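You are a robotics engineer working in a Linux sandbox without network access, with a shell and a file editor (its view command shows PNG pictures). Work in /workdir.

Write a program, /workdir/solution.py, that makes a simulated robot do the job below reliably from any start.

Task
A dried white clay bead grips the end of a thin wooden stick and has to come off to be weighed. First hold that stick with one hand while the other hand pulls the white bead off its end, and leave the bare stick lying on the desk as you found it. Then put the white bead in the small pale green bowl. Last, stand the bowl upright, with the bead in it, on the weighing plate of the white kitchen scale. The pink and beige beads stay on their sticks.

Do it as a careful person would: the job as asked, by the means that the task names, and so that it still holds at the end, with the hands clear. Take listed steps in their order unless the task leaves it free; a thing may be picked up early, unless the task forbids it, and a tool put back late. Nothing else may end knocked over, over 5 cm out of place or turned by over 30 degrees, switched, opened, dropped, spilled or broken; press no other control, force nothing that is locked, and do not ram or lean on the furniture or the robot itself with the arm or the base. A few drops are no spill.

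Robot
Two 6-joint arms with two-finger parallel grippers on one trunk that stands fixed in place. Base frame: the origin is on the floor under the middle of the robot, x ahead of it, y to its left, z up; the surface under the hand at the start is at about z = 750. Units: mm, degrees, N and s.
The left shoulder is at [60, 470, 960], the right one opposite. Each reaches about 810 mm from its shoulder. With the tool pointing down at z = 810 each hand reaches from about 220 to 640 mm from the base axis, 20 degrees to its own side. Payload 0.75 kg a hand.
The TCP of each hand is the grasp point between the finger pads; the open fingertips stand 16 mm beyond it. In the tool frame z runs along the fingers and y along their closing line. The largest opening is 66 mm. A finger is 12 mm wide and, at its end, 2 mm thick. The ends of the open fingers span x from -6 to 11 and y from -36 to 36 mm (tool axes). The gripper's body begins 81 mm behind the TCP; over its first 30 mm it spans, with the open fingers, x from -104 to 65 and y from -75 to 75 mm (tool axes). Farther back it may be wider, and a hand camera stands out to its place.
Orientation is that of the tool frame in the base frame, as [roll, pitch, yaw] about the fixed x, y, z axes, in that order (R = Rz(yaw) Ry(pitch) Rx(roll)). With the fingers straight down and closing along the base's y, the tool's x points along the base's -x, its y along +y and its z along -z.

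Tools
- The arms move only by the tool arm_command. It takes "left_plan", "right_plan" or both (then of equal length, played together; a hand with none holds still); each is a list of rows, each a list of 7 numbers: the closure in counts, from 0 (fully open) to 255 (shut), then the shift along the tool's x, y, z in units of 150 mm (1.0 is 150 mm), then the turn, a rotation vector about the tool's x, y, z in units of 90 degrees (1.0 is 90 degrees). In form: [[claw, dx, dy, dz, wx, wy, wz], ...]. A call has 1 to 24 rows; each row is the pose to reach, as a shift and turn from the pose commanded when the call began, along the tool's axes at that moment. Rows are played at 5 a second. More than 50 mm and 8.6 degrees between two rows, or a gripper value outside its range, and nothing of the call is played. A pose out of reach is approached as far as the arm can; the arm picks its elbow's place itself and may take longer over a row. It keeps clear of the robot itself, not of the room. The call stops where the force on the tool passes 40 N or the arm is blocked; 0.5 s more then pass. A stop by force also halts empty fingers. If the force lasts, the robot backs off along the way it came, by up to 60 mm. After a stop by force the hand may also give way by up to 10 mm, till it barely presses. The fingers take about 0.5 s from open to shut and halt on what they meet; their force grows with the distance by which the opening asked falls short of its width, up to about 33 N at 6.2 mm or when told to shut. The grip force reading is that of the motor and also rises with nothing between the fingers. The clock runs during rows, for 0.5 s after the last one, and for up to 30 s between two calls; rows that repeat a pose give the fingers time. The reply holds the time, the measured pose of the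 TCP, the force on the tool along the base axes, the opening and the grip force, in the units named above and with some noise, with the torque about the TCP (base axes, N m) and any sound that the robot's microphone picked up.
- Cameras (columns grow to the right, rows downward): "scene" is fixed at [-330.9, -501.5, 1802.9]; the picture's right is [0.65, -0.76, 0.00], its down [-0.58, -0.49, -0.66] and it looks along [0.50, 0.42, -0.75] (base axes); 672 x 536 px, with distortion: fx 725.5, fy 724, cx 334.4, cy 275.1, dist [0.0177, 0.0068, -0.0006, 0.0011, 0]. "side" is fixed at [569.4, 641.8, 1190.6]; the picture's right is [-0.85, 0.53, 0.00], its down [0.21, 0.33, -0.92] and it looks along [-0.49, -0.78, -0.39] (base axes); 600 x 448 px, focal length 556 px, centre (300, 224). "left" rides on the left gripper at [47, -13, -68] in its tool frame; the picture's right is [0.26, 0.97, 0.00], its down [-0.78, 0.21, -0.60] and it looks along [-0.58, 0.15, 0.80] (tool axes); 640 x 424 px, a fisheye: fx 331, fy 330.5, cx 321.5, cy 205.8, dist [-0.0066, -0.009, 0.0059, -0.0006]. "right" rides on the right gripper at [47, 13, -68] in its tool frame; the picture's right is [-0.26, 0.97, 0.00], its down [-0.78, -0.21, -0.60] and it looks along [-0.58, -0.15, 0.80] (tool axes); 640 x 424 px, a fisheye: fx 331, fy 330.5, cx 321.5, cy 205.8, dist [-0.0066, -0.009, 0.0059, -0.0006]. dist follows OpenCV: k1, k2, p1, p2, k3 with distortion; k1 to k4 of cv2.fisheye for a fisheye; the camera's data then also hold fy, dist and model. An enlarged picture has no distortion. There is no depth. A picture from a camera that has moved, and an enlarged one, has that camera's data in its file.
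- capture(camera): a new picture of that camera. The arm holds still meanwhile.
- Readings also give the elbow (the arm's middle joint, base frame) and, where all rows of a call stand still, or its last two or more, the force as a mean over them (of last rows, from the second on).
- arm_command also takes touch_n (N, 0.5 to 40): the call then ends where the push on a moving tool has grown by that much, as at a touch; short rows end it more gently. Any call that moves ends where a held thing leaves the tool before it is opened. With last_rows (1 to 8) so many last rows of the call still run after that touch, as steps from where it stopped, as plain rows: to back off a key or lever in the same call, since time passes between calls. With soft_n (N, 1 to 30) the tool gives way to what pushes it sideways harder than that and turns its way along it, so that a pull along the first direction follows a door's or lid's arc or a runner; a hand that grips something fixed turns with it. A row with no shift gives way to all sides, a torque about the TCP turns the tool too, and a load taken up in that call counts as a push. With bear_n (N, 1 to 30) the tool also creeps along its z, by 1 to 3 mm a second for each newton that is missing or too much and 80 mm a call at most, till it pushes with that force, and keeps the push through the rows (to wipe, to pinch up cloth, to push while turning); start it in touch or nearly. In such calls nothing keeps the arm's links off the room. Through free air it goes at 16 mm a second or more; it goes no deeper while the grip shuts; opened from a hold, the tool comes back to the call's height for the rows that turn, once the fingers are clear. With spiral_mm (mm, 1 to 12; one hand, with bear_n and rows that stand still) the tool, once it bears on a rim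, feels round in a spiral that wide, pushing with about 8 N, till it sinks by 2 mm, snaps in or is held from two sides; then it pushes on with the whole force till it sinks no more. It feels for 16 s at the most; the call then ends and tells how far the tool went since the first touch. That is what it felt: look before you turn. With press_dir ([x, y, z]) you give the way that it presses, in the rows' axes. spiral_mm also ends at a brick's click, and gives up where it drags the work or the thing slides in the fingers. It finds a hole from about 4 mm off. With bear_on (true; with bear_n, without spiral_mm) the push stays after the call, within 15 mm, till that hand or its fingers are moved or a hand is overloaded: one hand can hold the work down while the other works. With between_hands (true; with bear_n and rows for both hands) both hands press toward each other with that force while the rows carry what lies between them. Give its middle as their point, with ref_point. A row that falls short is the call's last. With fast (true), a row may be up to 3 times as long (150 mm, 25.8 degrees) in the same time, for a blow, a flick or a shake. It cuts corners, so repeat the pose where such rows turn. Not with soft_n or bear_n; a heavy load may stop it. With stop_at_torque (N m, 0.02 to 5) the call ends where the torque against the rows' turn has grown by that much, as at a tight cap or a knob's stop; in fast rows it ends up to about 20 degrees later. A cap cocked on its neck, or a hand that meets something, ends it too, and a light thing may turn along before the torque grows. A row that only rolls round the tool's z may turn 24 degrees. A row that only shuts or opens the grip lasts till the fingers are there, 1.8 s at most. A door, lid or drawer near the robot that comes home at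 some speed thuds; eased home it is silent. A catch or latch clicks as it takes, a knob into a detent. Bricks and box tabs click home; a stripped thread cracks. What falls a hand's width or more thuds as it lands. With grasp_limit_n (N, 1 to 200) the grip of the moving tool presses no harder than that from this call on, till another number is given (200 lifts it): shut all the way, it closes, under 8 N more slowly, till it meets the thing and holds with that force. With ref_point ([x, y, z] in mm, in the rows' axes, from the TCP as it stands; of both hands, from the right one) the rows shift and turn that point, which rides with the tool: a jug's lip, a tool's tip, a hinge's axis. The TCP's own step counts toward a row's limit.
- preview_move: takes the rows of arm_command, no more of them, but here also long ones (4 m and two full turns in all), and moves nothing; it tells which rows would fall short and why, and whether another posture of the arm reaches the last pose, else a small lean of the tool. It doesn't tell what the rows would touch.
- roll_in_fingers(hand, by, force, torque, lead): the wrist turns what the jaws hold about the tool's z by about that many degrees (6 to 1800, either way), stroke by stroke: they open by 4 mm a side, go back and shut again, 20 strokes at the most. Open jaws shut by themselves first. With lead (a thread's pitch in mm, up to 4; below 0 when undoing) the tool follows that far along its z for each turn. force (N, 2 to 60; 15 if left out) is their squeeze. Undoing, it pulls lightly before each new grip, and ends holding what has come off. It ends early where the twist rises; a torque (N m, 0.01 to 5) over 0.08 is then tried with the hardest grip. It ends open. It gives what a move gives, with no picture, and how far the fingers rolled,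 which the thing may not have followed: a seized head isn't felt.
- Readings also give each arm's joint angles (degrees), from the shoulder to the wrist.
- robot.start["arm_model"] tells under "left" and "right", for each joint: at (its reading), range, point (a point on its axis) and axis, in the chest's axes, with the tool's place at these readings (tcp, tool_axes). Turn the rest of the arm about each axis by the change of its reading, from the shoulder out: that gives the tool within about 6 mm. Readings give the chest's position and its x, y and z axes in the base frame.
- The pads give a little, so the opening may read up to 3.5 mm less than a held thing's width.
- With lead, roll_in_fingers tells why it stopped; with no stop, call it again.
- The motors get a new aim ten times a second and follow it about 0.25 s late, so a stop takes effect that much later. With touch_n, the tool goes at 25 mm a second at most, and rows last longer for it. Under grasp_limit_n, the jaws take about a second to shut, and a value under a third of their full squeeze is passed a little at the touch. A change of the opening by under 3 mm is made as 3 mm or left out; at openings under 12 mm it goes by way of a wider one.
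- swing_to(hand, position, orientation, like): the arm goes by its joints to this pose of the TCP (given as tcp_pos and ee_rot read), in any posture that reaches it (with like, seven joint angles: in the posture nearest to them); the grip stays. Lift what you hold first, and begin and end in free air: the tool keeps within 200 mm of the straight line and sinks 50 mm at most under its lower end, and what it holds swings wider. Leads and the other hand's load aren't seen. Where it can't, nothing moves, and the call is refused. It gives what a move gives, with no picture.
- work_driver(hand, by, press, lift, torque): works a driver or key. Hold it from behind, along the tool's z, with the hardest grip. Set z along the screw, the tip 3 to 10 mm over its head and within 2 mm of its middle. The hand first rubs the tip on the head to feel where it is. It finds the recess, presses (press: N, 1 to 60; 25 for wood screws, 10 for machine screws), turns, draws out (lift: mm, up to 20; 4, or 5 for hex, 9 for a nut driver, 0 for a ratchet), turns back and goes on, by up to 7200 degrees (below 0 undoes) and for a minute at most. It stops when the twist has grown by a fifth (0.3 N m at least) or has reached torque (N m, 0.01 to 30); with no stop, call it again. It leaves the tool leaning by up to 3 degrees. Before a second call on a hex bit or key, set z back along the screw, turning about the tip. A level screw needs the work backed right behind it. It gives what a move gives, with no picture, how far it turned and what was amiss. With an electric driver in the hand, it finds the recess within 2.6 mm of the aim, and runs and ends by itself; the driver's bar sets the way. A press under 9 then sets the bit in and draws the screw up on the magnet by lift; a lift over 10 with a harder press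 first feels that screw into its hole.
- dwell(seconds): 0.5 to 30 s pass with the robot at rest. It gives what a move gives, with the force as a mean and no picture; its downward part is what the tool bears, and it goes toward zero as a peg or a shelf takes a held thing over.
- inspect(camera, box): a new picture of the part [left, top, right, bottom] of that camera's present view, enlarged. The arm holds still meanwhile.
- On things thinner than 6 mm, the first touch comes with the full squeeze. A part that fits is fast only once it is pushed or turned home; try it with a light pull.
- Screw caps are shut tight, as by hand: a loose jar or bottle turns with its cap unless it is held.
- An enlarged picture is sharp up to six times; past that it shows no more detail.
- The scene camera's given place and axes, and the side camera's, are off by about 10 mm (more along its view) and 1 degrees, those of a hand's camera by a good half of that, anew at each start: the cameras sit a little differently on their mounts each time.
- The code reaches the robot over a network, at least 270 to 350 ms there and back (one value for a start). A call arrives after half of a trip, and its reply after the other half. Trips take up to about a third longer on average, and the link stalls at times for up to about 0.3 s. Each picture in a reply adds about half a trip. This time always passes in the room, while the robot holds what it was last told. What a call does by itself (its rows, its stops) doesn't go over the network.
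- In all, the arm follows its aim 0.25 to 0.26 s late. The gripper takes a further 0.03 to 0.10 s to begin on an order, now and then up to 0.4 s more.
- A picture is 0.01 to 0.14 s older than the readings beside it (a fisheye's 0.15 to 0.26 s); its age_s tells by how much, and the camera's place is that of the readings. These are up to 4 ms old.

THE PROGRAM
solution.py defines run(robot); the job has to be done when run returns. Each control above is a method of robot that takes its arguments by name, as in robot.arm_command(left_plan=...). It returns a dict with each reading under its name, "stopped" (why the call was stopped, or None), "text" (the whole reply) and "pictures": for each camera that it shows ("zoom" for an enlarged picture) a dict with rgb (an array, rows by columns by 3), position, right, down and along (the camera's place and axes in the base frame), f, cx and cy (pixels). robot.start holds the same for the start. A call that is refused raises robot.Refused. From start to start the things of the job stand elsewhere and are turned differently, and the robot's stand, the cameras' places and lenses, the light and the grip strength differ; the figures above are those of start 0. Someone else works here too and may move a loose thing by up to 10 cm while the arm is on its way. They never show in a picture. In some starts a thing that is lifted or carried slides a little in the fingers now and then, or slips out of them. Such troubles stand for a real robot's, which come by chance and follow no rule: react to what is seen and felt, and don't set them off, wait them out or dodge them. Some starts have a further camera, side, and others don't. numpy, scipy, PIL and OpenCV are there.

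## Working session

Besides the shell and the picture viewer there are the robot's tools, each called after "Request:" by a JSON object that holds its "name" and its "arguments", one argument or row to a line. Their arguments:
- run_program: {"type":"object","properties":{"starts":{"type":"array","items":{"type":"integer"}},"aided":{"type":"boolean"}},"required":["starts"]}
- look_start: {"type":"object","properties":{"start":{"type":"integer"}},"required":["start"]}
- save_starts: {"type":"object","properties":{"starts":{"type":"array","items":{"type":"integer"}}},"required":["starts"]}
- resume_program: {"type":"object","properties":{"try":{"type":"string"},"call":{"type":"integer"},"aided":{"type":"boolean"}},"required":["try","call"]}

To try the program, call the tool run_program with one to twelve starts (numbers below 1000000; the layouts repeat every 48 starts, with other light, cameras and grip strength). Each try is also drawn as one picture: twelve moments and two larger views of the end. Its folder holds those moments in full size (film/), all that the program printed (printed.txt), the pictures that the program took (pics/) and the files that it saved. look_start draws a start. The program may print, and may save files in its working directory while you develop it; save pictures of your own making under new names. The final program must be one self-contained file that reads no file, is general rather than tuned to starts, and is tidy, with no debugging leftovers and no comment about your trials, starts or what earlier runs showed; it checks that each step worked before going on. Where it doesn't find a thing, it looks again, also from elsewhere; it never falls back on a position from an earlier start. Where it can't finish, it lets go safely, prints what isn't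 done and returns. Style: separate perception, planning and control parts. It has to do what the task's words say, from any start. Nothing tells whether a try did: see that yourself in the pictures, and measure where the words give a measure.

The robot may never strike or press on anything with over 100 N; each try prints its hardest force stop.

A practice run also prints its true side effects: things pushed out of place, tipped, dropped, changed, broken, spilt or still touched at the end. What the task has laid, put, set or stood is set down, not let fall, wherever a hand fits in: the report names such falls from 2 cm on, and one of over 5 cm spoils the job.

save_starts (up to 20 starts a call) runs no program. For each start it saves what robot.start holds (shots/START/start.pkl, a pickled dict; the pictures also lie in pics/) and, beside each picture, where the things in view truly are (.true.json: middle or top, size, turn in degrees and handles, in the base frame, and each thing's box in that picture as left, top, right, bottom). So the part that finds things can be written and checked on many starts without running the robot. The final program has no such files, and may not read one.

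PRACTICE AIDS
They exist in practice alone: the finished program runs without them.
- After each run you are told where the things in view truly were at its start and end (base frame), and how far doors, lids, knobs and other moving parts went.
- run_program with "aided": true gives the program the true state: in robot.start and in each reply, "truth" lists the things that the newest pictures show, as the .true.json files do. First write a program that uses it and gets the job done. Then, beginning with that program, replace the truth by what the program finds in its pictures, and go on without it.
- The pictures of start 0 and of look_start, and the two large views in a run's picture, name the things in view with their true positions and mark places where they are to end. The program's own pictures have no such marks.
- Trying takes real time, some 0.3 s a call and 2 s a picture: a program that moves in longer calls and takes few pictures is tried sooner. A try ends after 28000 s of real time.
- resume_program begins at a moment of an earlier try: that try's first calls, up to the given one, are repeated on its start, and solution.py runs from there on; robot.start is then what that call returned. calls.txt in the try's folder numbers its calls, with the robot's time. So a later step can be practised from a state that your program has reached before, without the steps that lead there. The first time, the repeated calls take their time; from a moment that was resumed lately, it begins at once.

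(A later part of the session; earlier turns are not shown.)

Request:
{"name": "run_program", "arguments": {
  "starts": [13,14,16,17,18,19,20,21,22,23,24,25]
}}

```text
start 13: the program ran to its end; ended at 200 s after 120 calls; force stops 0; side effects: none; picture: runs/011_start13/film.png
truly, at the start (base frame, mm): white bead stick middle [383.0, 36.0, 756.0], turned -90.0 degrees; white clay bead middle [346.0, 21.0, 760.0], turned -90.0 degrees; bead bowl top [272.0, -209.0, 757.0], turned -38.0 degrees; bead bowl middle [272.0, -209.0, 767.0], turned -38.0 degrees; kitchen scale pan top [378.0, 250.0, 768.0], turned -90.0 degrees; clay trimming middle [505.0, -44.0, 754.0], turned -90.0 degrees; green modelling tool middle [533.0, -78.0, 756.0], turned 37.0 degrees; kitchen scale tare button middle [297.0, 211.0, 769.0], slid to -0.0 (shut 0.0, open 2.0); steel detail rod middle [594.0, -120.0, 756.0], turned 36.0 degrees; pointed clay offcut middle [535.0, 21.0, 755.0]; tablet back key middle [595.0, -306.0, 827.0], slid to -0.0 (shut 0.0, open 1.0); tablet power key middle [577.0, -287.0, 787.0], slid to -0.0 (shut 0.0, open 1.0); tablet next key middle [607.0, -318.0, 852.0], slid to -0.0 (shut 0.0, open 1.0); kitchen scale middle [360.0, 250.0, 759.0], turned -90.0 degrees; big clay offcut middle [602.0, -77.0, 755.0]; clay trimming middle [601.0, -59.0, 753.0], turned -90.0 degrees
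truly, at the end (base frame, mm): white bead stick middle [381.0, 36.0, 752.0], turned -69.0 degrees; white clay bead middle [379.0, 248.0, 786.0], turned 58.0 degrees; bead bowl top [376.0, 258.0, 775.0], turned 19.0 degrees; bead bowl middle [376.0, 258.0, 785.0], turned 19.0 degrees; kitchen scale pan top [378.0, 250.0, 768.0], turned -90.0 degrees; kitchen scale middle [360.0, 250.0, 759.0], turned -90.0 degrees; kitchen scale tare button middle [297.0, 211.0, 769.0], slid to -0.0 (shut 0.0, open 2.0); blue clay ball middle [515.0, 285.0, 769.0]; white work tile middle [545.0, 310.0, 753.0], turned -88.0 degrees; clear clay roller middle [545.0, 413.0, 762.0], turned -89.0 degrees; large display base middle [550.0, -460.0, 802.0], turned -90.0 degrees; turntable plate middle [550.0, -460.0, 791.0], turned to -0.0 degrees (shut 0.0, open 360.0); tablet back key middle [595.0, -306.0, 827.0], slid to -0.0 (shut 0.0, open 1.0); tablet next key middle [607.0, -318.0, 852.0], slid to -0.0 (shut 0.0, open 1.0); clear rolling paddle middle [515.0, 495.0, 767.0], turned -94.0 degrees; tablet power key middle [577.0, -287.0, 787.0], slid to -0.0 (shut 0.0, open 1.0)
truly, parts that move: kitchen scale tare button slides from 0 (shut) to 2 (open) mm: -0 at the start, -0 to -0 on the way, -0 at the end; tablet back key slides from 0 (shut) to 1 (open) mm: -0 at the start, -0 to -0 on the way, -0 at the end; tablet power key slides from 0 (shut) to 1 (open) mm: -0 at the start, -0 to -0 on the way, -0 at the end; tablet next key slides from 0 (shut) to 1 (open) mm: -0 at the start, -0 to -0 on the way, -0 at the end; turntable plate turns from 0 (shut) to 360 (open) degrees: -0 at the start, -0 to -0 on the way, -0 at the end

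start 14: the program ran to its end; ended at 172 s after 98 calls; force stops 0; side effects: none; picture: runs/011_start14/film.png
truly, at the start (base frame, mm): white bead stick middle [333.0, 86.0, 756.0], turned -90.0 degrees; white clay bead middle [296.0, 71.0, 760.0], turned -90.0 degrees; bead bowl top [223.0, -90.0, 757.0], turned 178.0 degrees; bead bowl middle [223.0, -90.0, 767.0], turned 178.0 degrees; kitchen scale pan top [328.0, 300.0, 768.0], turned -90.0 degrees; large display base middle [500.0, -410.0, 802.0], turned -90.0 degrees; turntable plate middle [500.0, -410.0, 791.0], turned to -0.0 degrees (shut 0.0, open 360.0); kitchen scale middle [310.0, 300.0, 759.0], turned -90.0 degrees; kitchen scale tare button middle [247.0, 261.0, 769.0], slid to -0.0 (shut 0.0, open 2.0); pink paint pan middle [450.0, -535.0, 756.0], turned -90.0 degrees; modelling turntable middle [500.0, -410.0, 766.0], turned -90.0 degrees; blue paint pan middle [450.0, -600.0, 756.0], turned -90.0 degrees; blue clay ball middle [465.0, 335.0, 769.0]; tablet next key middle [557.0, -268.0, 852.0], slid to -0.0 (shut 0.0, open 1.0); tablet back key middle [545.0, -256.0, 827.0], slid to -0.0 (shut 0.0, open 1.0); varnish jar lid middle [532.0, -674.0, 800.0], turned -90.0 degrees
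truly, at the end (base frame, mm): white bead stick middle [332.0, 83.0, 752.0], turned -69.0 degrees; white clay bead middle [333.0, 294.0, 785.0], turned -166.0 degrees; bead bowl top [329.0, 308.0, 775.0], turned -121.0 degrees; bead bowl middle [329.0, 308.0, 785.0], turned -121.0 degrees; kitchen scale pan top [328.0, 300.0, 768.0], turned -90.0 degrees; kitchen scale middle [310.0, 300.0, 759.0], turned -90.0 degrees; kitchen scale tare button middle [247.0, 261.0, 769.0], slid to -0.0 (shut 0.0, open 2.0); blue clay ball middle [465.0, 335.0, 769.0]; large display base middle [500.0, -410.0, 802.0], turned -90.0 degrees; turntable plate middle [500.0, -410.0, 791.0], turned to -0.0 degrees (shut 0.0, open 360.0); white work tile middle [495.0, 360.0, 753.0], turned -88.0 degrees; modelling turntable middle [500.0, -410.0, 766.0], turned -90.0 degrees; tablet next key middle [557.0, -268.0, 852.0], slid to -0.0 (shut 0.0, open 1.0); tablet back key middle [545.0, -256.0, 827.0], slid to -0.0 (shut 0.0, open 1.0); tablet power key middle [527.0, -237.0, 787.0], slid to -0.0 (shut 0.0, open 1.0); clear clay roller middle [495.0, 463.0, 762.0], turned -89.0 degrees
truly, parts that move: turntable plate turns from 0 (shut) to 360 (open) degrees: -0 at the start, -0 to -0 on the way, -0 at the end; kitchen scale tare button slides from 0 (shut) to 2 (open) mm: -0 at the start, -0 to -0 on the way, -0 at the end; tablet next key slides from 0 (shut) to 1 (open) mm: -0 at the start, -0 to -0 on the way, -0 at the end; tablet back key slides from 0 (shut) to 1 (open) mm: -0 at the start, -0 to -0 on the way, -0 at the end; tablet power key slides from 0 (shut) to 1 (open) mm: -0 at the start, -0 to -0 on the way, -0 at the end

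start 16: the program ran to its end; ended at 192 s after 121 calls; force stops 0; side effects: none; picture: runs/011_start16/film.png
truly, at the start (base frame, mm): white bead stick middle [333.0, -14.0, 756.0], turned -90.0 degrees; white clay bead middle [296.0, -29.0, 760.0], turned -90.0 degrees; bead bowl top [284.0, -237.0, 757.0], turned 107.0 degrees; bead bowl middle [284.0, -237.0, 767.0], turned 107.0 degrees; kitchen scale pan top [328.0, 200.0, 768.0], turned -90.0 degrees; kitchen scale tare button middle [247.0, 161.0, 769.0], slid to -0.0 (shut 0.0, open 2.0); kitchen scale middle [310.0, 200.0, 759.0], turned -90.0 degrees; blue clay ball middle [465.0, 235.0, 769.0]; pointed clay offcut middle [485.0, -29.0, 755.0]; lamp head middle [652.0, -190.0, 1115.0], turned to 15.0 degrees (shut 0.0, open 30.0); green modelling tool middle [483.0, -128.0, 756.0], turned 37.0 degrees; black clay ball middle [538.0, 225.0, 765.0]; white work tile middle [495.0, 260.0, 753.0], turned -88.0 degrees; smooth clay boot middle [613.0, 11.0, 783.0]; steel detail rod middle [544.0, -170.0, 756.0], turned 36.0 degrees; tablet next key middle [557.0, -368.0, 852.0], slid to -0.0 (shut 0.0, open 1.0)
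truly, at the end (base frame, mm): white bead stick middle [333.0, -15.0, 752.0], turned -68.0 degrees; white clay bead middle [336.0, 202.0, 785.0], turned 80.0 degrees; bead bowl top [328.0, 203.0, 775.0], turned 133.0 degrees; bead bowl middle [328.0, 203.0, 785.0], turned 133.0 degrees; kitchen scale pan top [328.0, 200.0, 768.0], turned -90.0 degrees; kitchen scale middle [310.0, 200.0, 759.0], turned -90.0 degrees; blue clay ball middle [465.0, 235.0, 769.0]; kitchen scale tare button middle [247.0, 161.0, 769.0], slid to -0.0 (shut 0.0, open 2.0); clear clay roller middle [495.0, 363.0, 762.0], turned -89.0 degrees; clear rolling paddle middle [465.0, 445.0, 767.0], turned -94.0 degrees; tablet back key middle [545.0, -356.0, 827.0], slid to -0.0 (shut 0.0, open 1.0); tablet power key middle [527.0, -337.0, 787.0], slid to -0.0 (shut 0.0, open 1.0); white work tile middle [495.0, 260.0, 753.0], turned -88.0 degrees; pink clay ball middle [530.0, 295.0, 768.0]; large display base middle [500.0, -510.0, 802.0], turned -90.0 degrees; turntable plate middle [500.0, -510.0, 791.0], turned to -0.0 degrees (shut 0.0, open 360.0)
truly, parts that move: kitchen scale tare button slides from 0 (shut) to 2 (open) mm: -0 at the start, -0 to -0 on the way, -0 at the end; lamp head turns from 0 (shut) to 30 (open) degrees: 15 at the start, 15 to 15 on the way, 15 at the end; tablet next key slides from 0 (shut) to 1 (open) mm: -0 at the start, -0 to -0 on the way, -0 at the end; tablet power key slides from 0 (shut) to 1 (open) mm: -0 at the start, -0 to -0 on the way, -0 at the end; tablet back key slides from 0 (shut) to 1 (open) mm: -0 at the start, -0 to -0 on the way, -0 at the end; turntable plate turns from 0 (shut) to 360 (open) degrees: -0 at the start, -0 to -0 on the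 way, -0 at the end

start 17: the program ran to its end; ended at 348 s after 211 calls; force stops 0; side effects: none; picture: runs/011_start17/film.png
truly, at the start (base frame, mm): white bead stick middle [333.0, -14.0, 756.0], turned -90.0 degrees; white clay bead middle [296.0, -29.0, 760.0], turned -90.0 degrees; bead bowl top [303.0, -165.0, 757.0], turned -148.0 degrees; bead bowl middle [303.0, -165.0, 767.0], turned -148.0 degrees; kitchen scale pan top [328.0, 200.0, 768.0], turned -90.0 degrees; kitchen scale tare button middle [247.0, 161.0, 769.0], slid to -0.0 (shut 0.0, open 2.0); kitchen scale middle [310.0, 200.0, 759.0], turned -90.0 degrees; blue clay ball middle [465.0, 235.0, 769.0]; pointed clay offcut middle [485.0, -29.0, 755.0]; white work tile middle [495.0, 260.0, 753.0], turned -88.0 degrees; black clay ball middle [538.0, 225.0, 765.0]; clay trimming middle [455.0, -94.0, 754.0], turned -90.0 degrees; lamp head middle [652.0, -190.0, 1115.0], turned to 15.0 degrees (shut 0.0, open 30.0); pink clay ball middle [530.0, 295.0, 768.0]; green modelling tool middle [483.0, -128.0, 756.0], turned 37.0 degrees; smooth clay boot middle [613.0, 11.0, 783.0]
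truly, at the end (base frame, mm): white bead stick middle [334.0, -16.0, 752.0], turned -70.0 degrees; white clay bead middle [326.0, 190.0, 785.0], turned -33.0 degrees; bead bowl top [319.0, 190.0, 775.0], turned -88.0 degrees; bead bowl middle [319.0, 190.0, 785.0], turned -88.0 degrees; kitchen scale pan top [328.0, 200.0, 768.0], turned -90.0 degrees; kitchen scale middle [310.0, 200.0, 759.0], turned -90.0 degrees; blue clay ball middle [465.0, 235.0, 769.0]; clear clay roller middle [495.0, 363.0, 762.0], turned -89.0 degrees; kitchen scale tare button middle [247.0, 161.0, 769.0], slid to -0.0 (shut 0.0, open 2.0); clear rolling paddle middle [465.0, 445.0, 767.0], turned -94.0 degrees; tablet back key middle [545.0, -356.0, 827.0], slid to -0.0 (shut 0.0, open 1.0); tablet next key middle [557.0, -368.0, 852.0], slid to -0.0 (shut 0.0, open 1.0); tablet power key middle [527.0, -337.0, 787.0], slid to -0.0 (shut 0.0, open 1.0); white work tile middle [495.0, 260.0, 753.0], turned -88.0 degrees; pink clay ball middle [530.0, 295.0, 768.0]; offcut tub lid middle [460.0, 555.0, 792.0], turned -82.0 degrees
truly, parts that move: kitchen scale tare button slides from 0 (shut) to 2 (open) mm: -0 at the start, -0 to -0 on the way, -0 at the end; lamp head turns from 0 (shut) to 30 (open) degrees: 15 at the start, 15 to 15 on the way, 15 at the end; tablet power key slides from 0 (shut) to 1 (open) mm: -0 at the start, -0 to -0 on the way, -0 at the end; turntable plate turns from 0 (shut) to 360 (open) degrees: -0 at the start, -0 to -0 on the way, -0 at the end; tablet back key slides from 0 (shut) to 1 (open) mm: -0 at the start, -0 to -0 on the way, -0 at the end; tablet next key slides from 0 (shut) to 1 (open) mm: -0 at the start, -0 to -0 on the way, -0 at the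 end; tablet holder turns from 0 (shut) to -45 (open) degrees: 0.1 at the start, 0.1 to 0.1 on the way, 0.1 at the end
[121] While trying to stand the bowl on the scale: the bead is not in the bowl.

start 18: the program ran to its end; ended at 203 s after 122 calls; force stops 0; side effects: none; picture: runs/011_start18/film.png
truly, at the start (base frame, mm): white bead stick middle [333.0, -14.0, 756.0], turned -90.0 degrees; white clay bead middle [296.0, -29.0, 760.0], turned -90.0 degrees; bead bowl top [347.0, -276.0, 757.0], turned -164.0 degrees; bead bowl middle [347.0, -276.0, 767.0], turned -164.0 degrees; kitchen scale pan top [328.0, 200.0, 768.0], turned -90.0 degrees; tablet next key middle [557.0, -368.0, 852.0], slid to -0.0 (shut 0.0, open 1.0); tablet back key middle [545.0, -356.0, 827.0], slid to -0.0 (shut 0.0, open 1.0); tablet power key middle [527.0, -337.0, 787.0], slid to -0.0 (shut 0.0, open 1.0); white tablet middle [608.0, -294.0, 818.0], turned -136.0 degrees; tablet holder middle [611.0, -297.0, 817.0], turned to 0.1 degrees (shut 0.0, open -45.0); lamp head middle [652.0, -190.0, 1115.0], turned to 15.0 degrees (shut 0.0, open 30.0); large display base middle [500.0, -510.0, 802.0], turned -90.0 degrees; tablet case stand middle [624.0, -311.0, 794.0], turned to 0.0 degrees (shut 0.0, open -40.0); kitchen scale tare button middle [247.0, 161.0, 769.0], slid to -0.0 (shut 0.0, open 2.0); kitchen scale middle [310.0, 200.0, 759.0], turned -90.0 degrees; turntable plate middle [500.0, -510.0, 791.0], turned to -0.0 degrees (shut 0.0, open 360.0)
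truly, at the end (base frame, mm): white bead stick middle [332.0, -18.0, 752.0], turned -70.0 degrees; white clay bead middle [335.0, 203.0, 785.0], turned -98.0 degrees; bead bowl top [327.0, 189.0, 775.0], turned -116.0 degrees; bead bowl middle [327.0, 189.0, 785.0], turned -116.0 degrees; kitchen scale pan top [328.0, 200.0, 768.0], turned -90.0 degrees; kitchen scale middle [310.0, 200.0, 759.0], turned -90.0 degrees; blue clay ball middle [465.0, 235.0, 769.0]; kitchen scale tare button middle [247.0, 161.0, 769.0], slid to -0.0 (shut 0.0, open 2.0); clear clay roller middle [495.0, 363.0, 762.0], turned -89.0 degrees; clear rolling paddle middle [465.0, 445.0, 767.0], turned -94.0 degrees; tablet back key middle [545.0, -356.0, 827.0], slid to -0.0 (shut 0.0, open 1.0); tablet next key middle [557.0, -368.0, 852.0], slid to -0.0 (shut 0.0, open 1.0); tablet power key middle [527.0, -337.0, 787.0], slid to -0.0 (shut 0.0, open 1.0); white work tile middle [495.0, 260.0, 753.0], turned -88.0 degrees; pink clay ball middle [530.0, 295.0, 768.0]; large display base middle [500.0, -510.0, 802.0], turned -90.0 degrees
truly, parts that move: tablet next key slides from 0 (shut) to 1 (open) mm: -0 at the start, -0 to -0 on the way, -0 at the end; tablet back key slides from 0 (shut) to 1 (open) mm: -0 at the start, -0 to -0 on the way, -0 at the end; tablet power key slides from 0 (shut) to 1 (open) mm: -0 at the start, -0 to -0 on the way, -0 at the end; tablet holder turns from 0 (shut) to -45 (open) degrees: 0.1 at the start, 0.1 to 0.1 on the way, 0.1 at the end; lamp head turns from 0 (shut) to 30 (open) degrees: 15 at the start, 15 to 15 on the way, 15 at the end; tablet case stand turns from 0 (shut) to -40 (open) degrees: 0 at the start, 0 to 0 on the way, 0 at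 the end; kitchen scale tare button slides from 0 (shut) to 2 (open) mm: -0 at the start, -0 to -0 on the way, -0 at the end; turntable plate turns from 0 (shut) to 360 (open) degrees: -0 at the start, -0 to -0 on the way, -0 at the end

start 19: the program ran to its end; ended at 197 s after 118 calls; force stops 0; side effects: none; picture: runs/011_start19/film.png
truly, at the start (base frame, mm): white bead stick middle [333.0, -14.0, 756.0], turned -90.0 degrees; white clay bead middle [296.0, -29.0, 760.0], turned -90.0 degrees; bead bowl top [289.0, -134.0, 757.0], turned 99.0 degrees; bead bowl middle [289.0, -134.0, 767.0], turned 99.0 degrees; kitchen scale pan top [328.0, 200.0, 768.0], turned -90.0 degrees; kitchen scale middle [310.0, 200.0, 759.0], turned -90.0 degrees; blue clay ball middle [465.0, 235.0, 769.0]; kitchen scale tare button middle [247.0, 161.0, 769.0], slid to -0.0 (shut 0.0, open 2.0); black clay ball middle [538.0, 225.0, 765.0]; white work tile middle [495.0, 260.0, 753.0], turned -88.0 degrees; pointed clay offcut middle [485.0, -29.0, 755.0]; pink clay ball middle [530.0, 295.0, 768.0]; smooth clay boot middle [613.0, 11.0, 783.0]; clay trimming middle [455.0, -94.0, 754.0], turned -90.0 degrees; pink clay bead middle [670.0, 42.0, 837.0], turned -108.0 degrees; beige clay bead middle [686.0, 88.0, 837.0], turned -108.0 degrees
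truly, at the end (base frame, mm): white bead stick middle [332.0, -13.0, 752.0], turned -69.0 degrees; white clay bead middle [351.0, 210.0, 785.0], turned -27.0 degrees; bead bowl top [335.0, 206.0, 775.0], turned 142.0 degrees; bead bowl middle [335.0, 206.0, 785.0], turned 142.0 degrees; kitchen scale pan top [328.0, 200.0, 768.0], turned -90.0 degrees; kitchen scale middle [310.0, 200.0, 759.0], turned -90.0 degrees; kitchen scale tare button middle [247.0, 161.0, 769.0], slid to -0.0 (shut 0.0, open 2.0); blue clay ball middle [465.0, 235.0, 769.0]; clear clay roller middle [495.0, 363.0, 762.0], turned -89.0 degrees; clear rolling paddle middle [465.0, 445.0, 767.0], turned -94.0 degrees; tablet back key middle [545.0, -356.0, 827.0], slid to -0.0 (shut 0.0, open 1.0); tablet next key middle [557.0, -368.0, 852.0], slid to -0.0 (shut 0.0, open 1.0); tablet power key middle [527.0, -337.0, 787.0], slid to -0.0 (shut 0.0, open 1.0); white work tile middle [495.0, 260.0, 753.0], turned -88.0 degrees; pink clay ball middle [530.0, 295.0, 768.0]; large display base middle [500.0, -510.0, 802.0], turned -90.0 degrees
truly, parts that move: kitchen scale tare button slides from 0 (shut) to 2 (open) mm: -0 at the start, -0 to -0 on the way, -0 at the end; tablet back key slides from 0 (shut) to 1 (open) mm: -0 at the start, -0 to -0 on the way, -0 at the end; tablet power key slides from 0 (shut) to 1 (open) mm: -0 at the start, -0 to -0 on the way, -0 at the end; tablet next key slides from 0 (shut) to 1 (open) mm: -0 at the start, -0 to -0 on the way, -0 at the end; turntable plate turns from 0 (shut) to 360 (open) degrees: -0 at the start, -0 to -0 on the way, -0 at the end

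start 20: the program ran to its end; ended at 202 s after 125 calls; force stops 0; side effects: none; picture: runs/011_start20/film.png
truly, at the start (base frame, mm): white bead stick middle [333.0, 36.0, 756.0], turned -90.0 degrees; white clay bead middle [296.0, 21.0, 760.0], turned -90.0 degrees; bead bowl top [279.0, -173.0, 757.0], turned -21.0 degrees; bead bowl middle [279.0, -173.0, 767.0], turned -21.0 degrees; kitchen scale pan top [328.0, 250.0, 768.0], turned -90.0 degrees; kitchen scale middle [310.0, 250.0, 759.0], turned -90.0 degrees; kitchen scale tare button middle [247.0, 211.0, 769.0], slid to -0.0 (shut 0.0, open 2.0); blue clay ball middle [465.0, 285.0, 769.0]; clay trimming middle [455.0, -44.0, 754.0], turned -90.0 degrees; green modelling tool middle [483.0, -78.0, 756.0], turned 37.0 degrees; black clay ball middle [538.0, 275.0, 765.0]; white work tile middle [495.0, 310.0, 753.0], turned -88.0 degrees; pointed clay offcut middle [485.0, 21.0, 755.0]; steel detail rod middle [544.0, -120.0, 756.0], turned 36.0 degrees; tablet back key middle [545.0, -306.0, 827.0], slid to -0.0 (shut 0.0, open 1.0); pink clay ball middle [530.0, 345.0, 768.0]
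truly, at the end (base frame, mm): white bead stick middle [333.0, 35.0, 752.0], turned -68.0 degrees; white clay bead middle [324.0, 254.0, 785.0], turned -30.0 degrees; bead bowl top [318.0, 239.0, 775.0], turned 7.0 degrees; bead bowl middle [318.0, 239.0, 785.0], turned 7.0 degrees; kitchen scale pan top [328.0, 250.0, 768.0], turned -90.0 degrees; kitchen scale middle [310.0, 250.0, 759.0], turned -90.0 degrees; kitchen scale tare button middle [247.0, 211.0, 769.0], slid to -0.0 (shut 0.0, open 2.0); blue clay ball middle [465.0, 285.0, 769.0]; white work tile middle [495.0, 310.0, 753.0], turned -88.0 degrees; clear clay roller middle [495.0, 413.0, 762.0], turned -89.0 degrees; large display base middle [500.0, -460.0, 802.0], turned -90.0 degrees; tablet back key middle [545.0, -306.0, 827.0], slid to -0.0 (shut 0.0, open 1.0); tablet next key middle [557.0, -318.0, 852.0], slid to -0.0 (shut 0.0, open 1.0); turntable plate middle [500.0, -460.0, 791.0], turned to -0.0 degrees (shut 0.0, open 360.0); tablet power key middle [527.0, -287.0, 787.0], slid to -0.0 (shut 0.0, open 1.0); pink clay ball middle [530.0, 345.0, 768.0]
truly, parts that move: kitchen scale tare button slides from 0 (shut) to 2 (open) mm: -0 at the start, -0 to -0 on the way, -0 at the end; tablet back key slides from 0 (shut) to 1 (open) mm: -0 at the start, -0 to -0 on the way, -0 at the end; tablet power key slides from 0 (shut) to 1 (open) mm: -0 at the start, -0 to -0 on the way, -0 at the end; tablet next key slides from 0 (shut) to 1 (open) mm: -0 at the start, -0 to -0 on the way, -0 at the end; turntable plate turns from 0 (shut) to 360 (open) degrees: -0 at the start, -0 to -0 on the way, -0 at the end

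start 21: the program ran to its end; ended at 164 s after 99 calls; force stops 0; side effects: none; picture: runs/011_start21/film.png
truly, at the start (base frame, mm): white bead stick middle [383.0, -14.0, 756.0], turned -90.0 degrees; white clay bead middle [346.0, -29.0, 760.0], turned -90.0 degrees; bead bowl top [312.0, -111.0, 757.0], turned 105.0 degrees; bead bowl middle [312.0, -111.0, 767.0], turned 105.0 degrees; kitchen scale pan top [378.0, 200.0, 768.0], turned -90.0 degrees; kitchen scale middle [360.0, 200.0, 759.0], turned -90.0 degrees; kitchen scale tare button middle [297.0, 161.0, 769.0], slid to -0.0 (shut 0.0, open 2.0); blue clay ball middle [515.0, 235.0, 769.0]; white work tile middle [545.0, 260.0, 753.0], turned -88.0 degrees; black clay ball middle [588.0, 225.0, 765.0]; pink clay ball middle [580.0, 295.0, 768.0]; clear clay roller middle [545.0, 363.0, 762.0], turned -89.0 degrees; pointed clay offcut middle [535.0, -29.0, 755.0]; blue clay tub lid middle [695.0, 235.0, 792.0], turned -98.0 degrees; clay trimming middle [505.0, -94.0, 754.0], turned -90.0 degrees; clear rolling paddle middle [515.0, 445.0, 767.0], turned -94.0 degrees
truly, at the end (base frame, mm): white bead stick middle [383.0, -18.0, 752.0], turned -69.0 degrees; white clay bead middle [362.0, 182.0, 786.0], turned 107.0 degrees; bead bowl top [362.0, 199.0, 775.0], turned 106.0 degrees; bead bowl middle [362.0, 199.0, 785.0], turned 106.0 degrees; kitchen scale pan top [378.0, 200.0, 768.0], turned -90.0 degrees; kitchen scale middle [360.0, 200.0, 759.0], turned -90.0 degrees; kitchen scale tare button middle [297.0, 161.0, 769.0], slid to -0.0 (shut 0.0, open 2.0); blue clay ball middle [515.0, 235.0, 769.0]; clear rolling paddle middle [515.0, 445.0, 767.0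], turned -94.0 degrees; clear clay roller middle [545.0, 363.0, 762.0], turned -89.0 degrees; tablet power key middle [577.0, -337.0, 787.0], slid to -0.0 (shut 0.0, open 1.0); tablet back key middle [595.0, -356.0, 827.0], slid to -0.0 (shut 0.0, open 1.0); white work tile middle [545.0, 260.0, 753.0], turned -88.0 degrees; tablet next key middle [607.0, -368.0, 852.0], slid to -0.0 (shut 0.0, open 1.0); pink clay ball middle [580.0, 295.0, 768.0]; large display base middle [550.0, -510.0, 802.0], turned -90.0 degrees
truly, parts that move: kitchen scale tare button slides from 0 (shut) to 2 (open) mm: -0 at the start, -0 to -0 on the way, -0 at the end; tablet power key slides from 0 (shut) to 1 (open) mm: -0 at the start, -0 to -0 on the way, -0 at the end; tablet back key slides from 0 (shut) to 1 (open) mm: -0 at the start, -0 to -0 on the way, -0 at the end; tablet next key slides from 0 (shut) to 1 (open) mm: -0 at the start, -0 to -0 on the way, -0 at the end; turntable plate turns from 0 (shut) to 360 (open) degrees: -0 at the start, -0 to -0 on the way, -0 at the end

start 22: the program ran to its end; ended at 162 s after 99 calls; force stops 0; side effects: none; picture: runs/011_start22/film.png
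truly, at the start (base frame, mm): white bead stick middle [383.0, 36.0, 756.0], turned -90.0 degrees; white clay bead middle [346.0, 21.0, 760.0], turned -90.0 degrees; bead bowl top [267.0, -114.0, 757.0], turned 176.0 degrees; bead bowl middle [267.0, -114.0, 767.0], turned 176.0 degrees; kitchen scale pan top [378.0, 250.0, 768.0], turned -90.0 degrees; kitchen scale tare button middle [297.0, 211.0, 769.0], slid to -0.0 (shut 0.0, open 2.0); kitchen scale middle [360.0, 250.0, 759.0], turned -90.0 degrees; green modelling tool middle [533.0, -78.0, 756.0], turned 37.0 degrees; pointed clay offcut middle [535.0, 21.0, 755.0]; steel detail rod middle [594.0, -120.0, 756.0], turned 36.0 degrees; big clay offcut middle [602.0, -77.0, 755.0]; creased clay boot middle [603.0, -28.0, 758.0]; tablet power key middle [577.0, -287.0, 787.0], slid to -0.0 (shut 0.0, open 1.0); tablet back key middle [595.0, -306.0, 827.0], slid to -0.0 (shut 0.0, open 1.0); blue clay ball middle [515.0, 285.0, 769.0]; tablet next key middle [607.0, -318.0, 852.0], slid to -0.0 (shut 0.0, open 1.0)
truly, at the end (base frame, mm): white bead stick middle [383.0, 34.0, 752.0], turned -69.0 degrees; white clay bead middle [389.0, 240.0, 785.0], turned 100.0 degrees; bead bowl top [374.0, 243.0, 775.0], turned -152.0 degrees; bead bowl middle [374.0, 243.0, 785.0], turned -152.0 degrees; kitchen scale pan top [378.0, 250.0, 768.0], turned -90.0 degrees; kitchen scale middle [360.0, 250.0, 759.0], turned -90.0 degrees; kitchen scale tare button middle [297.0, 211.0, 769.0], slid to -0.0 (shut 0.0, open 2.0); blue clay ball middle [515.0, 285.0, 769.0]; white work tile middle [545.0, 310.0, 753.0], turned -88.0 degrees; clear clay roller middle [545.0, 413.0, 762.0], turned -89.0 degrees; large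 display base middle [550.0, -460.0, 802.0], turned -90.0 degrees; turntable plate middle [550.0, -460.0, 791.0], turned to -0.0 degrees (shut 0.0, open 360.0); tablet back key middle [595.0, -306.0, 827.0], slid to -0.0 (shut 0.0, open 1.0); clear rolling paddle middle [515.0, 495.0, 767.0], turned -94.0 degrees; tablet next key middle [607.0, -318.0, 852.0], slid to -0.0 (shut 0.0, open 1.0); tablet power key middle [577.0, -287.0, 787.0], slid to -0.0 (shut 0.0, open 1.0)
truly, parts that move: kitchen scale tare button slides from 0 (shut) to 2 (open) mm: -0 at the start, -0 to -0 on the way, -0 at the end; tablet power key slides from 0 (shut) to 1 (open) mm: -0 at the start, -0 to -0 on the way, -0 at the end; tablet back key slides from 0 (shut) to 1 (open) mm: -0 at the start, -0 to -0 on the way, -0 at the end; tablet next key slides from 0 (shut) to 1 (open) mm: -0 at the start, -0 to -0 on the way, -0 at the end; turntable plate turns from 0 (shut) to 360 (open) degrees: -0 at the start, -0 to -0 on the way, -0 at the end; tablet holder turns from 0 (shut) to -45 (open) degrees: 0.1 at the start, 0.1 to 0.1 on the way, 0.1 at the end

start 23: the program ran to its end; ended at 161 s after 91 calls; force stops 0; side effects: none; picture: runs/011_start23/film.png
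truly, at the start (base frame, mm): white bead stick middle [333.0, 36.0, 756.0], turned -90.0 degrees; white clay bead middle [296.0, 21.0, 760.0], turned -90.0 degrees; bead bowl top [305.0, -63.0, 757.0], turned 74.0 degrees; bead bowl middle [305.0, -63.0, 767.0], turned 74.0 degrees; kitchen scale pan top [328.0, 250.0, 768.0], turned -90.0 degrees; kitchen scale tare button middle [247.0, 211.0, 769.0], slid to -0.0 (shut 0.0, open 2.0); kitchen scale middle [310.0, 250.0, 759.0], turned -90.0 degrees; blue clay ball middle [465.0, 285.0, 769.0]; green modelling tool middle [483.0, -78.0, 756.0], turned 37.0 degrees; pointed clay offcut middle [485.0, 21.0, 755.0]; lamp head middle [652.0, -140.0, 1115.0], turned to 15.0 degrees (shut 0.0, open 30.0); white work tile middle [495.0, 310.0, 753.0], turned -88.0 degrees; black clay ball middle [538.0, 275.0, 765.0]; steel detail rod middle [544.0, -120.0, 756.0], turned 36.0 degrees; big clay offcut middle [552.0, -77.0, 755.0]; creased clay boot middle [553.0, -28.0, 758.0]
truly, at the end (base frame, mm): white bead stick middle [332.0, 35.0, 752.0], turned -69.0 degrees; white clay bead middle [339.0, 252.0, 785.0], turned 91.0 degrees; bead bowl top [327.0, 245.0, 775.0], turned 95.0 degrees; bead bowl middle [327.0, 245.0, 785.0], turned 95.0 degrees; kitchen scale pan top [328.0, 250.0, 768.0], turned -90.0 degrees; kitchen scale middle [310.0, 250.0, 759.0], turned -90.0 degrees; kitchen scale tare button middle [247.0, 211.0, 769.0], slid to -0.0 (shut 0.0, open 2.0); blue clay ball middle [465.0, 285.0, 769.0]; white work tile middle [495.0, 310.0, 753.0], turned -88.0 degrees; tablet back key middle [545.0, -306.0, 827.0], slid to -0.0 (shut 0.0, open 1.0); tablet next key middle [557.0, -318.0, 852.0],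 slid to -0.0 (shut 0.0, open 1.0); clear clay roller middle [495.0, 413.0, 762.0], turned -89.0 degrees; large display base middle [500.0, -460.0, 802.0], turned -90.0 degrees; tablet power key middle [527.0, -287.0, 787.0], slid to -0.0 (shut 0.0, open 1.0); turntable plate middle [500.0, -460.0, 791.0], turned to -0.0 degrees (shut 0.0, open 360.0); pink clay ball middle [530.0, 345.0, 768.0]
truly, parts that move: kitchen scale tare button slides from 0 (shut) to 2 (open) mm: -0 at the start, -0 to -0 on the way, -0 at the end; lamp head turns from 0 (shut) to 30 (open) degrees: 15 at the start, 15 to 15 on the way, 15 at the end; tablet back key slides from 0 (shut) to 1 (open) mm: -0 at the start, -0 to -0 on the way, -0 at the end; tablet next key slides from 0 (shut) to 1 (open) mm: -0 at the start, -0 to -0 on the way, -0 at the end; tablet power key slides from 0 (shut) to 1 (open) mm: -0 at the start, -0 to -0 on the way, -0 at the end; turntable plate turns from 0 (shut) to 360 (open) degrees: -0 at the start, -0 to -0 on the way, -0 at the end; tablet holder turns from 0 (shut) to -45 (open) degrees: 0.1 at the start, 0.1 to 0.1 on the way, 0.1 at the end

start 24: the program ran to its end; ended at 207 s after 124 calls; force stops 0; side effects: none; picture: runs/011_start24/film.png
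truly, at the start (base frame, mm): white bead stick middle [333.0, -14.0, 756.0], turned -90.0 degrees; white clay bead middle [296.0, -29.0, 760.0], turned -90.0 degrees; bead bowl top [300.0, -179.0, 757.0], turned -78.0 degrees; bead bowl middle [300.0, -179.0, 767.0], turned -78.0 degrees; kitchen scale pan top [328.0, 200.0, 768.0], turned -90.0 degrees; tablet next key middle [557.0, -368.0, 852.0], slid to -0.0 (shut 0.0, open 1.0); tablet back key middle [545.0, -356.0, 827.0], slid to -0.0 (shut 0.0, open 1.0); tablet power key middle [527.0, -337.0, 787.0], slid to -0.0 (shut 0.0, open 1.0); white tablet middle [608.0, -294.0, 818.0], turned -136.0 degrees; tablet holder middle [611.0, -297.0, 817.0], turned to 0.1 degrees (shut 0.0, open -45.0); tablet case stand middle [624.0, -311.0, 794.0], turned to 0.0 degrees (shut 0.0, open -40.0); kitchen scale tare button middle [247.0, 161.0, 769.0], slid to -0.0 (shut 0.0, open 2.0); kitchen scale middle [310.0, 200.0, 759.0], turned -90.0 degrees; lamp head middle [652.0, -190.0, 1115.0], turned to 15.0 degrees (shut 0.0, open 30.0); large display base middle [500.0, -510.0, 802.0], turned -90.0 degrees; pink tablet case middle [578.0, -262.0, 756.0], turned -136.0 degrees
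truly, at the end (base frame, mm): white bead stick middle [334.0, -11.0, 752.0], turned -68.0 degrees; white clay bead middle [347.0, 176.0, 786.0], turned -35.0 degrees; bead bowl top [332.0, 183.0, 775.0], turned -52.0 degrees; bead bowl middle [332.0, 183.0, 785.0], turned -52.0 degrees; kitchen scale pan top [328.0, 200.0, 768.0], turned -90.0 degrees; kitchen scale middle [310.0, 200.0, 759.0], turned -90.0 degrees; blue clay ball middle [465.0, 235.0, 769.0]; clear clay roller middle [495.0, 363.0, 762.0], turned -89.0 degrees; kitchen scale tare button middle [247.0, 161.0, 769.0], slid to -0.0 (shut 0.0, open 2.0); clear rolling paddle middle [465.0, 445.0, 767.0], turned -94.0 degrees; tablet back key middle [545.0, -356.0, 827.0], slid to -0.0 (shut 0.0, open 1.0); tablet next key middle [557.0, -368.0, 852.0], slid to -0.0 (shut 0.0, open 1.0); tablet power key middle [527.0, -337.0, 787.0], slid to -0.0 (shut 0.0, open 1.0); white work tile middle [495.0, 260.0, 753.0], turned -88.0 degrees; pink clay ball middle [530.0, 295.0, 768.0]; large display base middle [500.0, -510.0, 802.0], turned -90.0 degrees
truly, parts that move: tablet next key slides from 0 (shut) to 1 (open) mm: -0 at the start, -0 to -0 on the way, -0 at the end; tablet back key slides from 0 (shut) to 1 (open) mm: -0 at the start, -0 to -0 on the way, -0 at the end; tablet power key slides from 0 (shut) to 1 (open) mm: -0 at the start, -0 to -0 on the way, -0 at the end; tablet holder turns from 0 (shut) to -45 (open) degrees: 0.1 at the start, 0.1 to 0.1 on the way, 0.1 at the end; tablet case stand turns from 0 (shut) to -40 (open) degrees: 0 at the start, 0 to 0 on the way, 0 at the end; kitchen scale tare button slides from 0 (shut) to 2 (open) mm: -0 at the start, -0 to -0 on the way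, -0 at the end; lamp head turns from 0 (shut) to 30 (open) degrees: 15 at the start, 15 to 15 on the way, 15 at the end; turntable plate turns from 0 (shut) to 360 (open) degrees: -0 at the start, -0 to -0 on the way, -0 at the end

start 25: the program ran to its end; ended at 207 s after 122 calls; force stops 0; side effects: none; picture: runs/011_start25/film.png
truly, at the start (base frame, mm): white bead stick middle [333.0, 36.0, 756.0], turned -90.0 degrees; white clay bead middle [296.0, 21.0, 760.0], turned -90.0 degrees; bead bowl top [260.0, -267.0, 757.0], turned 143.0 degrees; bead bowl middle [260.0, -267.0, 767.0], turned 143.0 degrees; kitchen scale pan top [328.0, 250.0, 768.0], turned -90.0 degrees; kitchen scale tare button middle [247.0, 211.0, 769.0], slid to -0.0 (shut 0.0, open 2.0); kitchen scale middle [310.0, 250.0, 759.0], turned -90.0 degrees; pointed clay offcut middle [485.0, 21.0, 755.0]; blue clay ball middle [465.0, 285.0, 769.0]; clay trimming middle [455.0, -44.0, 754.0], turned -90.0 degrees; tablet next key middle [557.0, -318.0, 852.0], slid to -0.0 (shut 0.0, open 1.0); lamp head middle [652.0, -140.0, 1115.0], turned to 15.0 degrees (shut 0.0, open 30.0); tablet back key middle [545.0, -306.0, 827.0], slid to -0.0 (shut 0.0, open 1.0); green modelling tool middle [483.0, -78.0, 756.0], turned 37.0 degrees; black clay ball middle [538.0, 275.0, 765.0]; white work tile middle [495.0, 310.0, 753.0], turned -88.0 degrees
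truly, at the end (base frame, mm): white bead stick middle [335.0, 35.0, 752.0], turned -69.0 degrees; white clay bead middle [333.0, 262.0, 786.0], turned -48.0 degrees; bead bowl top [340.0, 255.0, 775.0], turned -161.0 degrees; bead bowl middle [340.0, 255.0, 785.0], turned -161.0 degrees; kitchen scale pan top [328.0, 250.0, 768.0], turned -90.0 degrees; kitchen scale middle [310.0, 250.0, 759.0], turned -90.0 degrees; kitchen scale tare button middle [247.0, 211.0, 769.0], slid to -0.0 (shut 0.0, open 2.0); blue clay ball middle [465.0, 285.0, 769.0]; white work tile middle [495.0, 310.0, 753.0], turned -88.0 degrees; clear clay roller middle [495.0, 413.0, 762.0], turned -89.0 degrees; tablet back key middle [545.0, -306.0, 827.0], slid to -0.0 (shut 0.0, open 1.0); tablet next key middle [557.0, -318.0, 852.0], slid to -0.0 (shut 0.0, open 1.0); large display base middle [500.0, -460.0, 802.0], turned -90.0 degrees; tablet power key middle [527.0, -287.0, 787.0], slid to -0.0 (shut 0.0, open 1.0); turntable plate middle [500.0, -460.0, 791.0], turned to -0.0 degrees (shut 0.0, open 360.0); pink clay ball middle [530.0, 345.0, 768.0]
truly, parts that move: kitchen scale tare button slides from 0 (shut) to 2 (open) mm: -0 at the start, -0 to -0 on the way, -0 at the end; tablet next key slides from 0 (shut) to 1 (open) mm: -0 at the start, -0 to -0 on the way, -0 at the end; lamp head turns from 0 (shut) to 30 (open) degrees: 15 at the start, 15 to 15 on the way, 15 at the end; tablet back key slides from 0 (shut) to 1 (open) mm: -0 at the start, -0 to -0 on the way, -0 at the end; tablet power key slides from 0 (shut) to 1 (open) mm: -0 at the start, -0 to -0 on the way, -0 at the end; turntable plate turns from 0 (shut) to 360 (open) degrees: -0 at the start, -0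 to -0 on the way, -0 at the end
```

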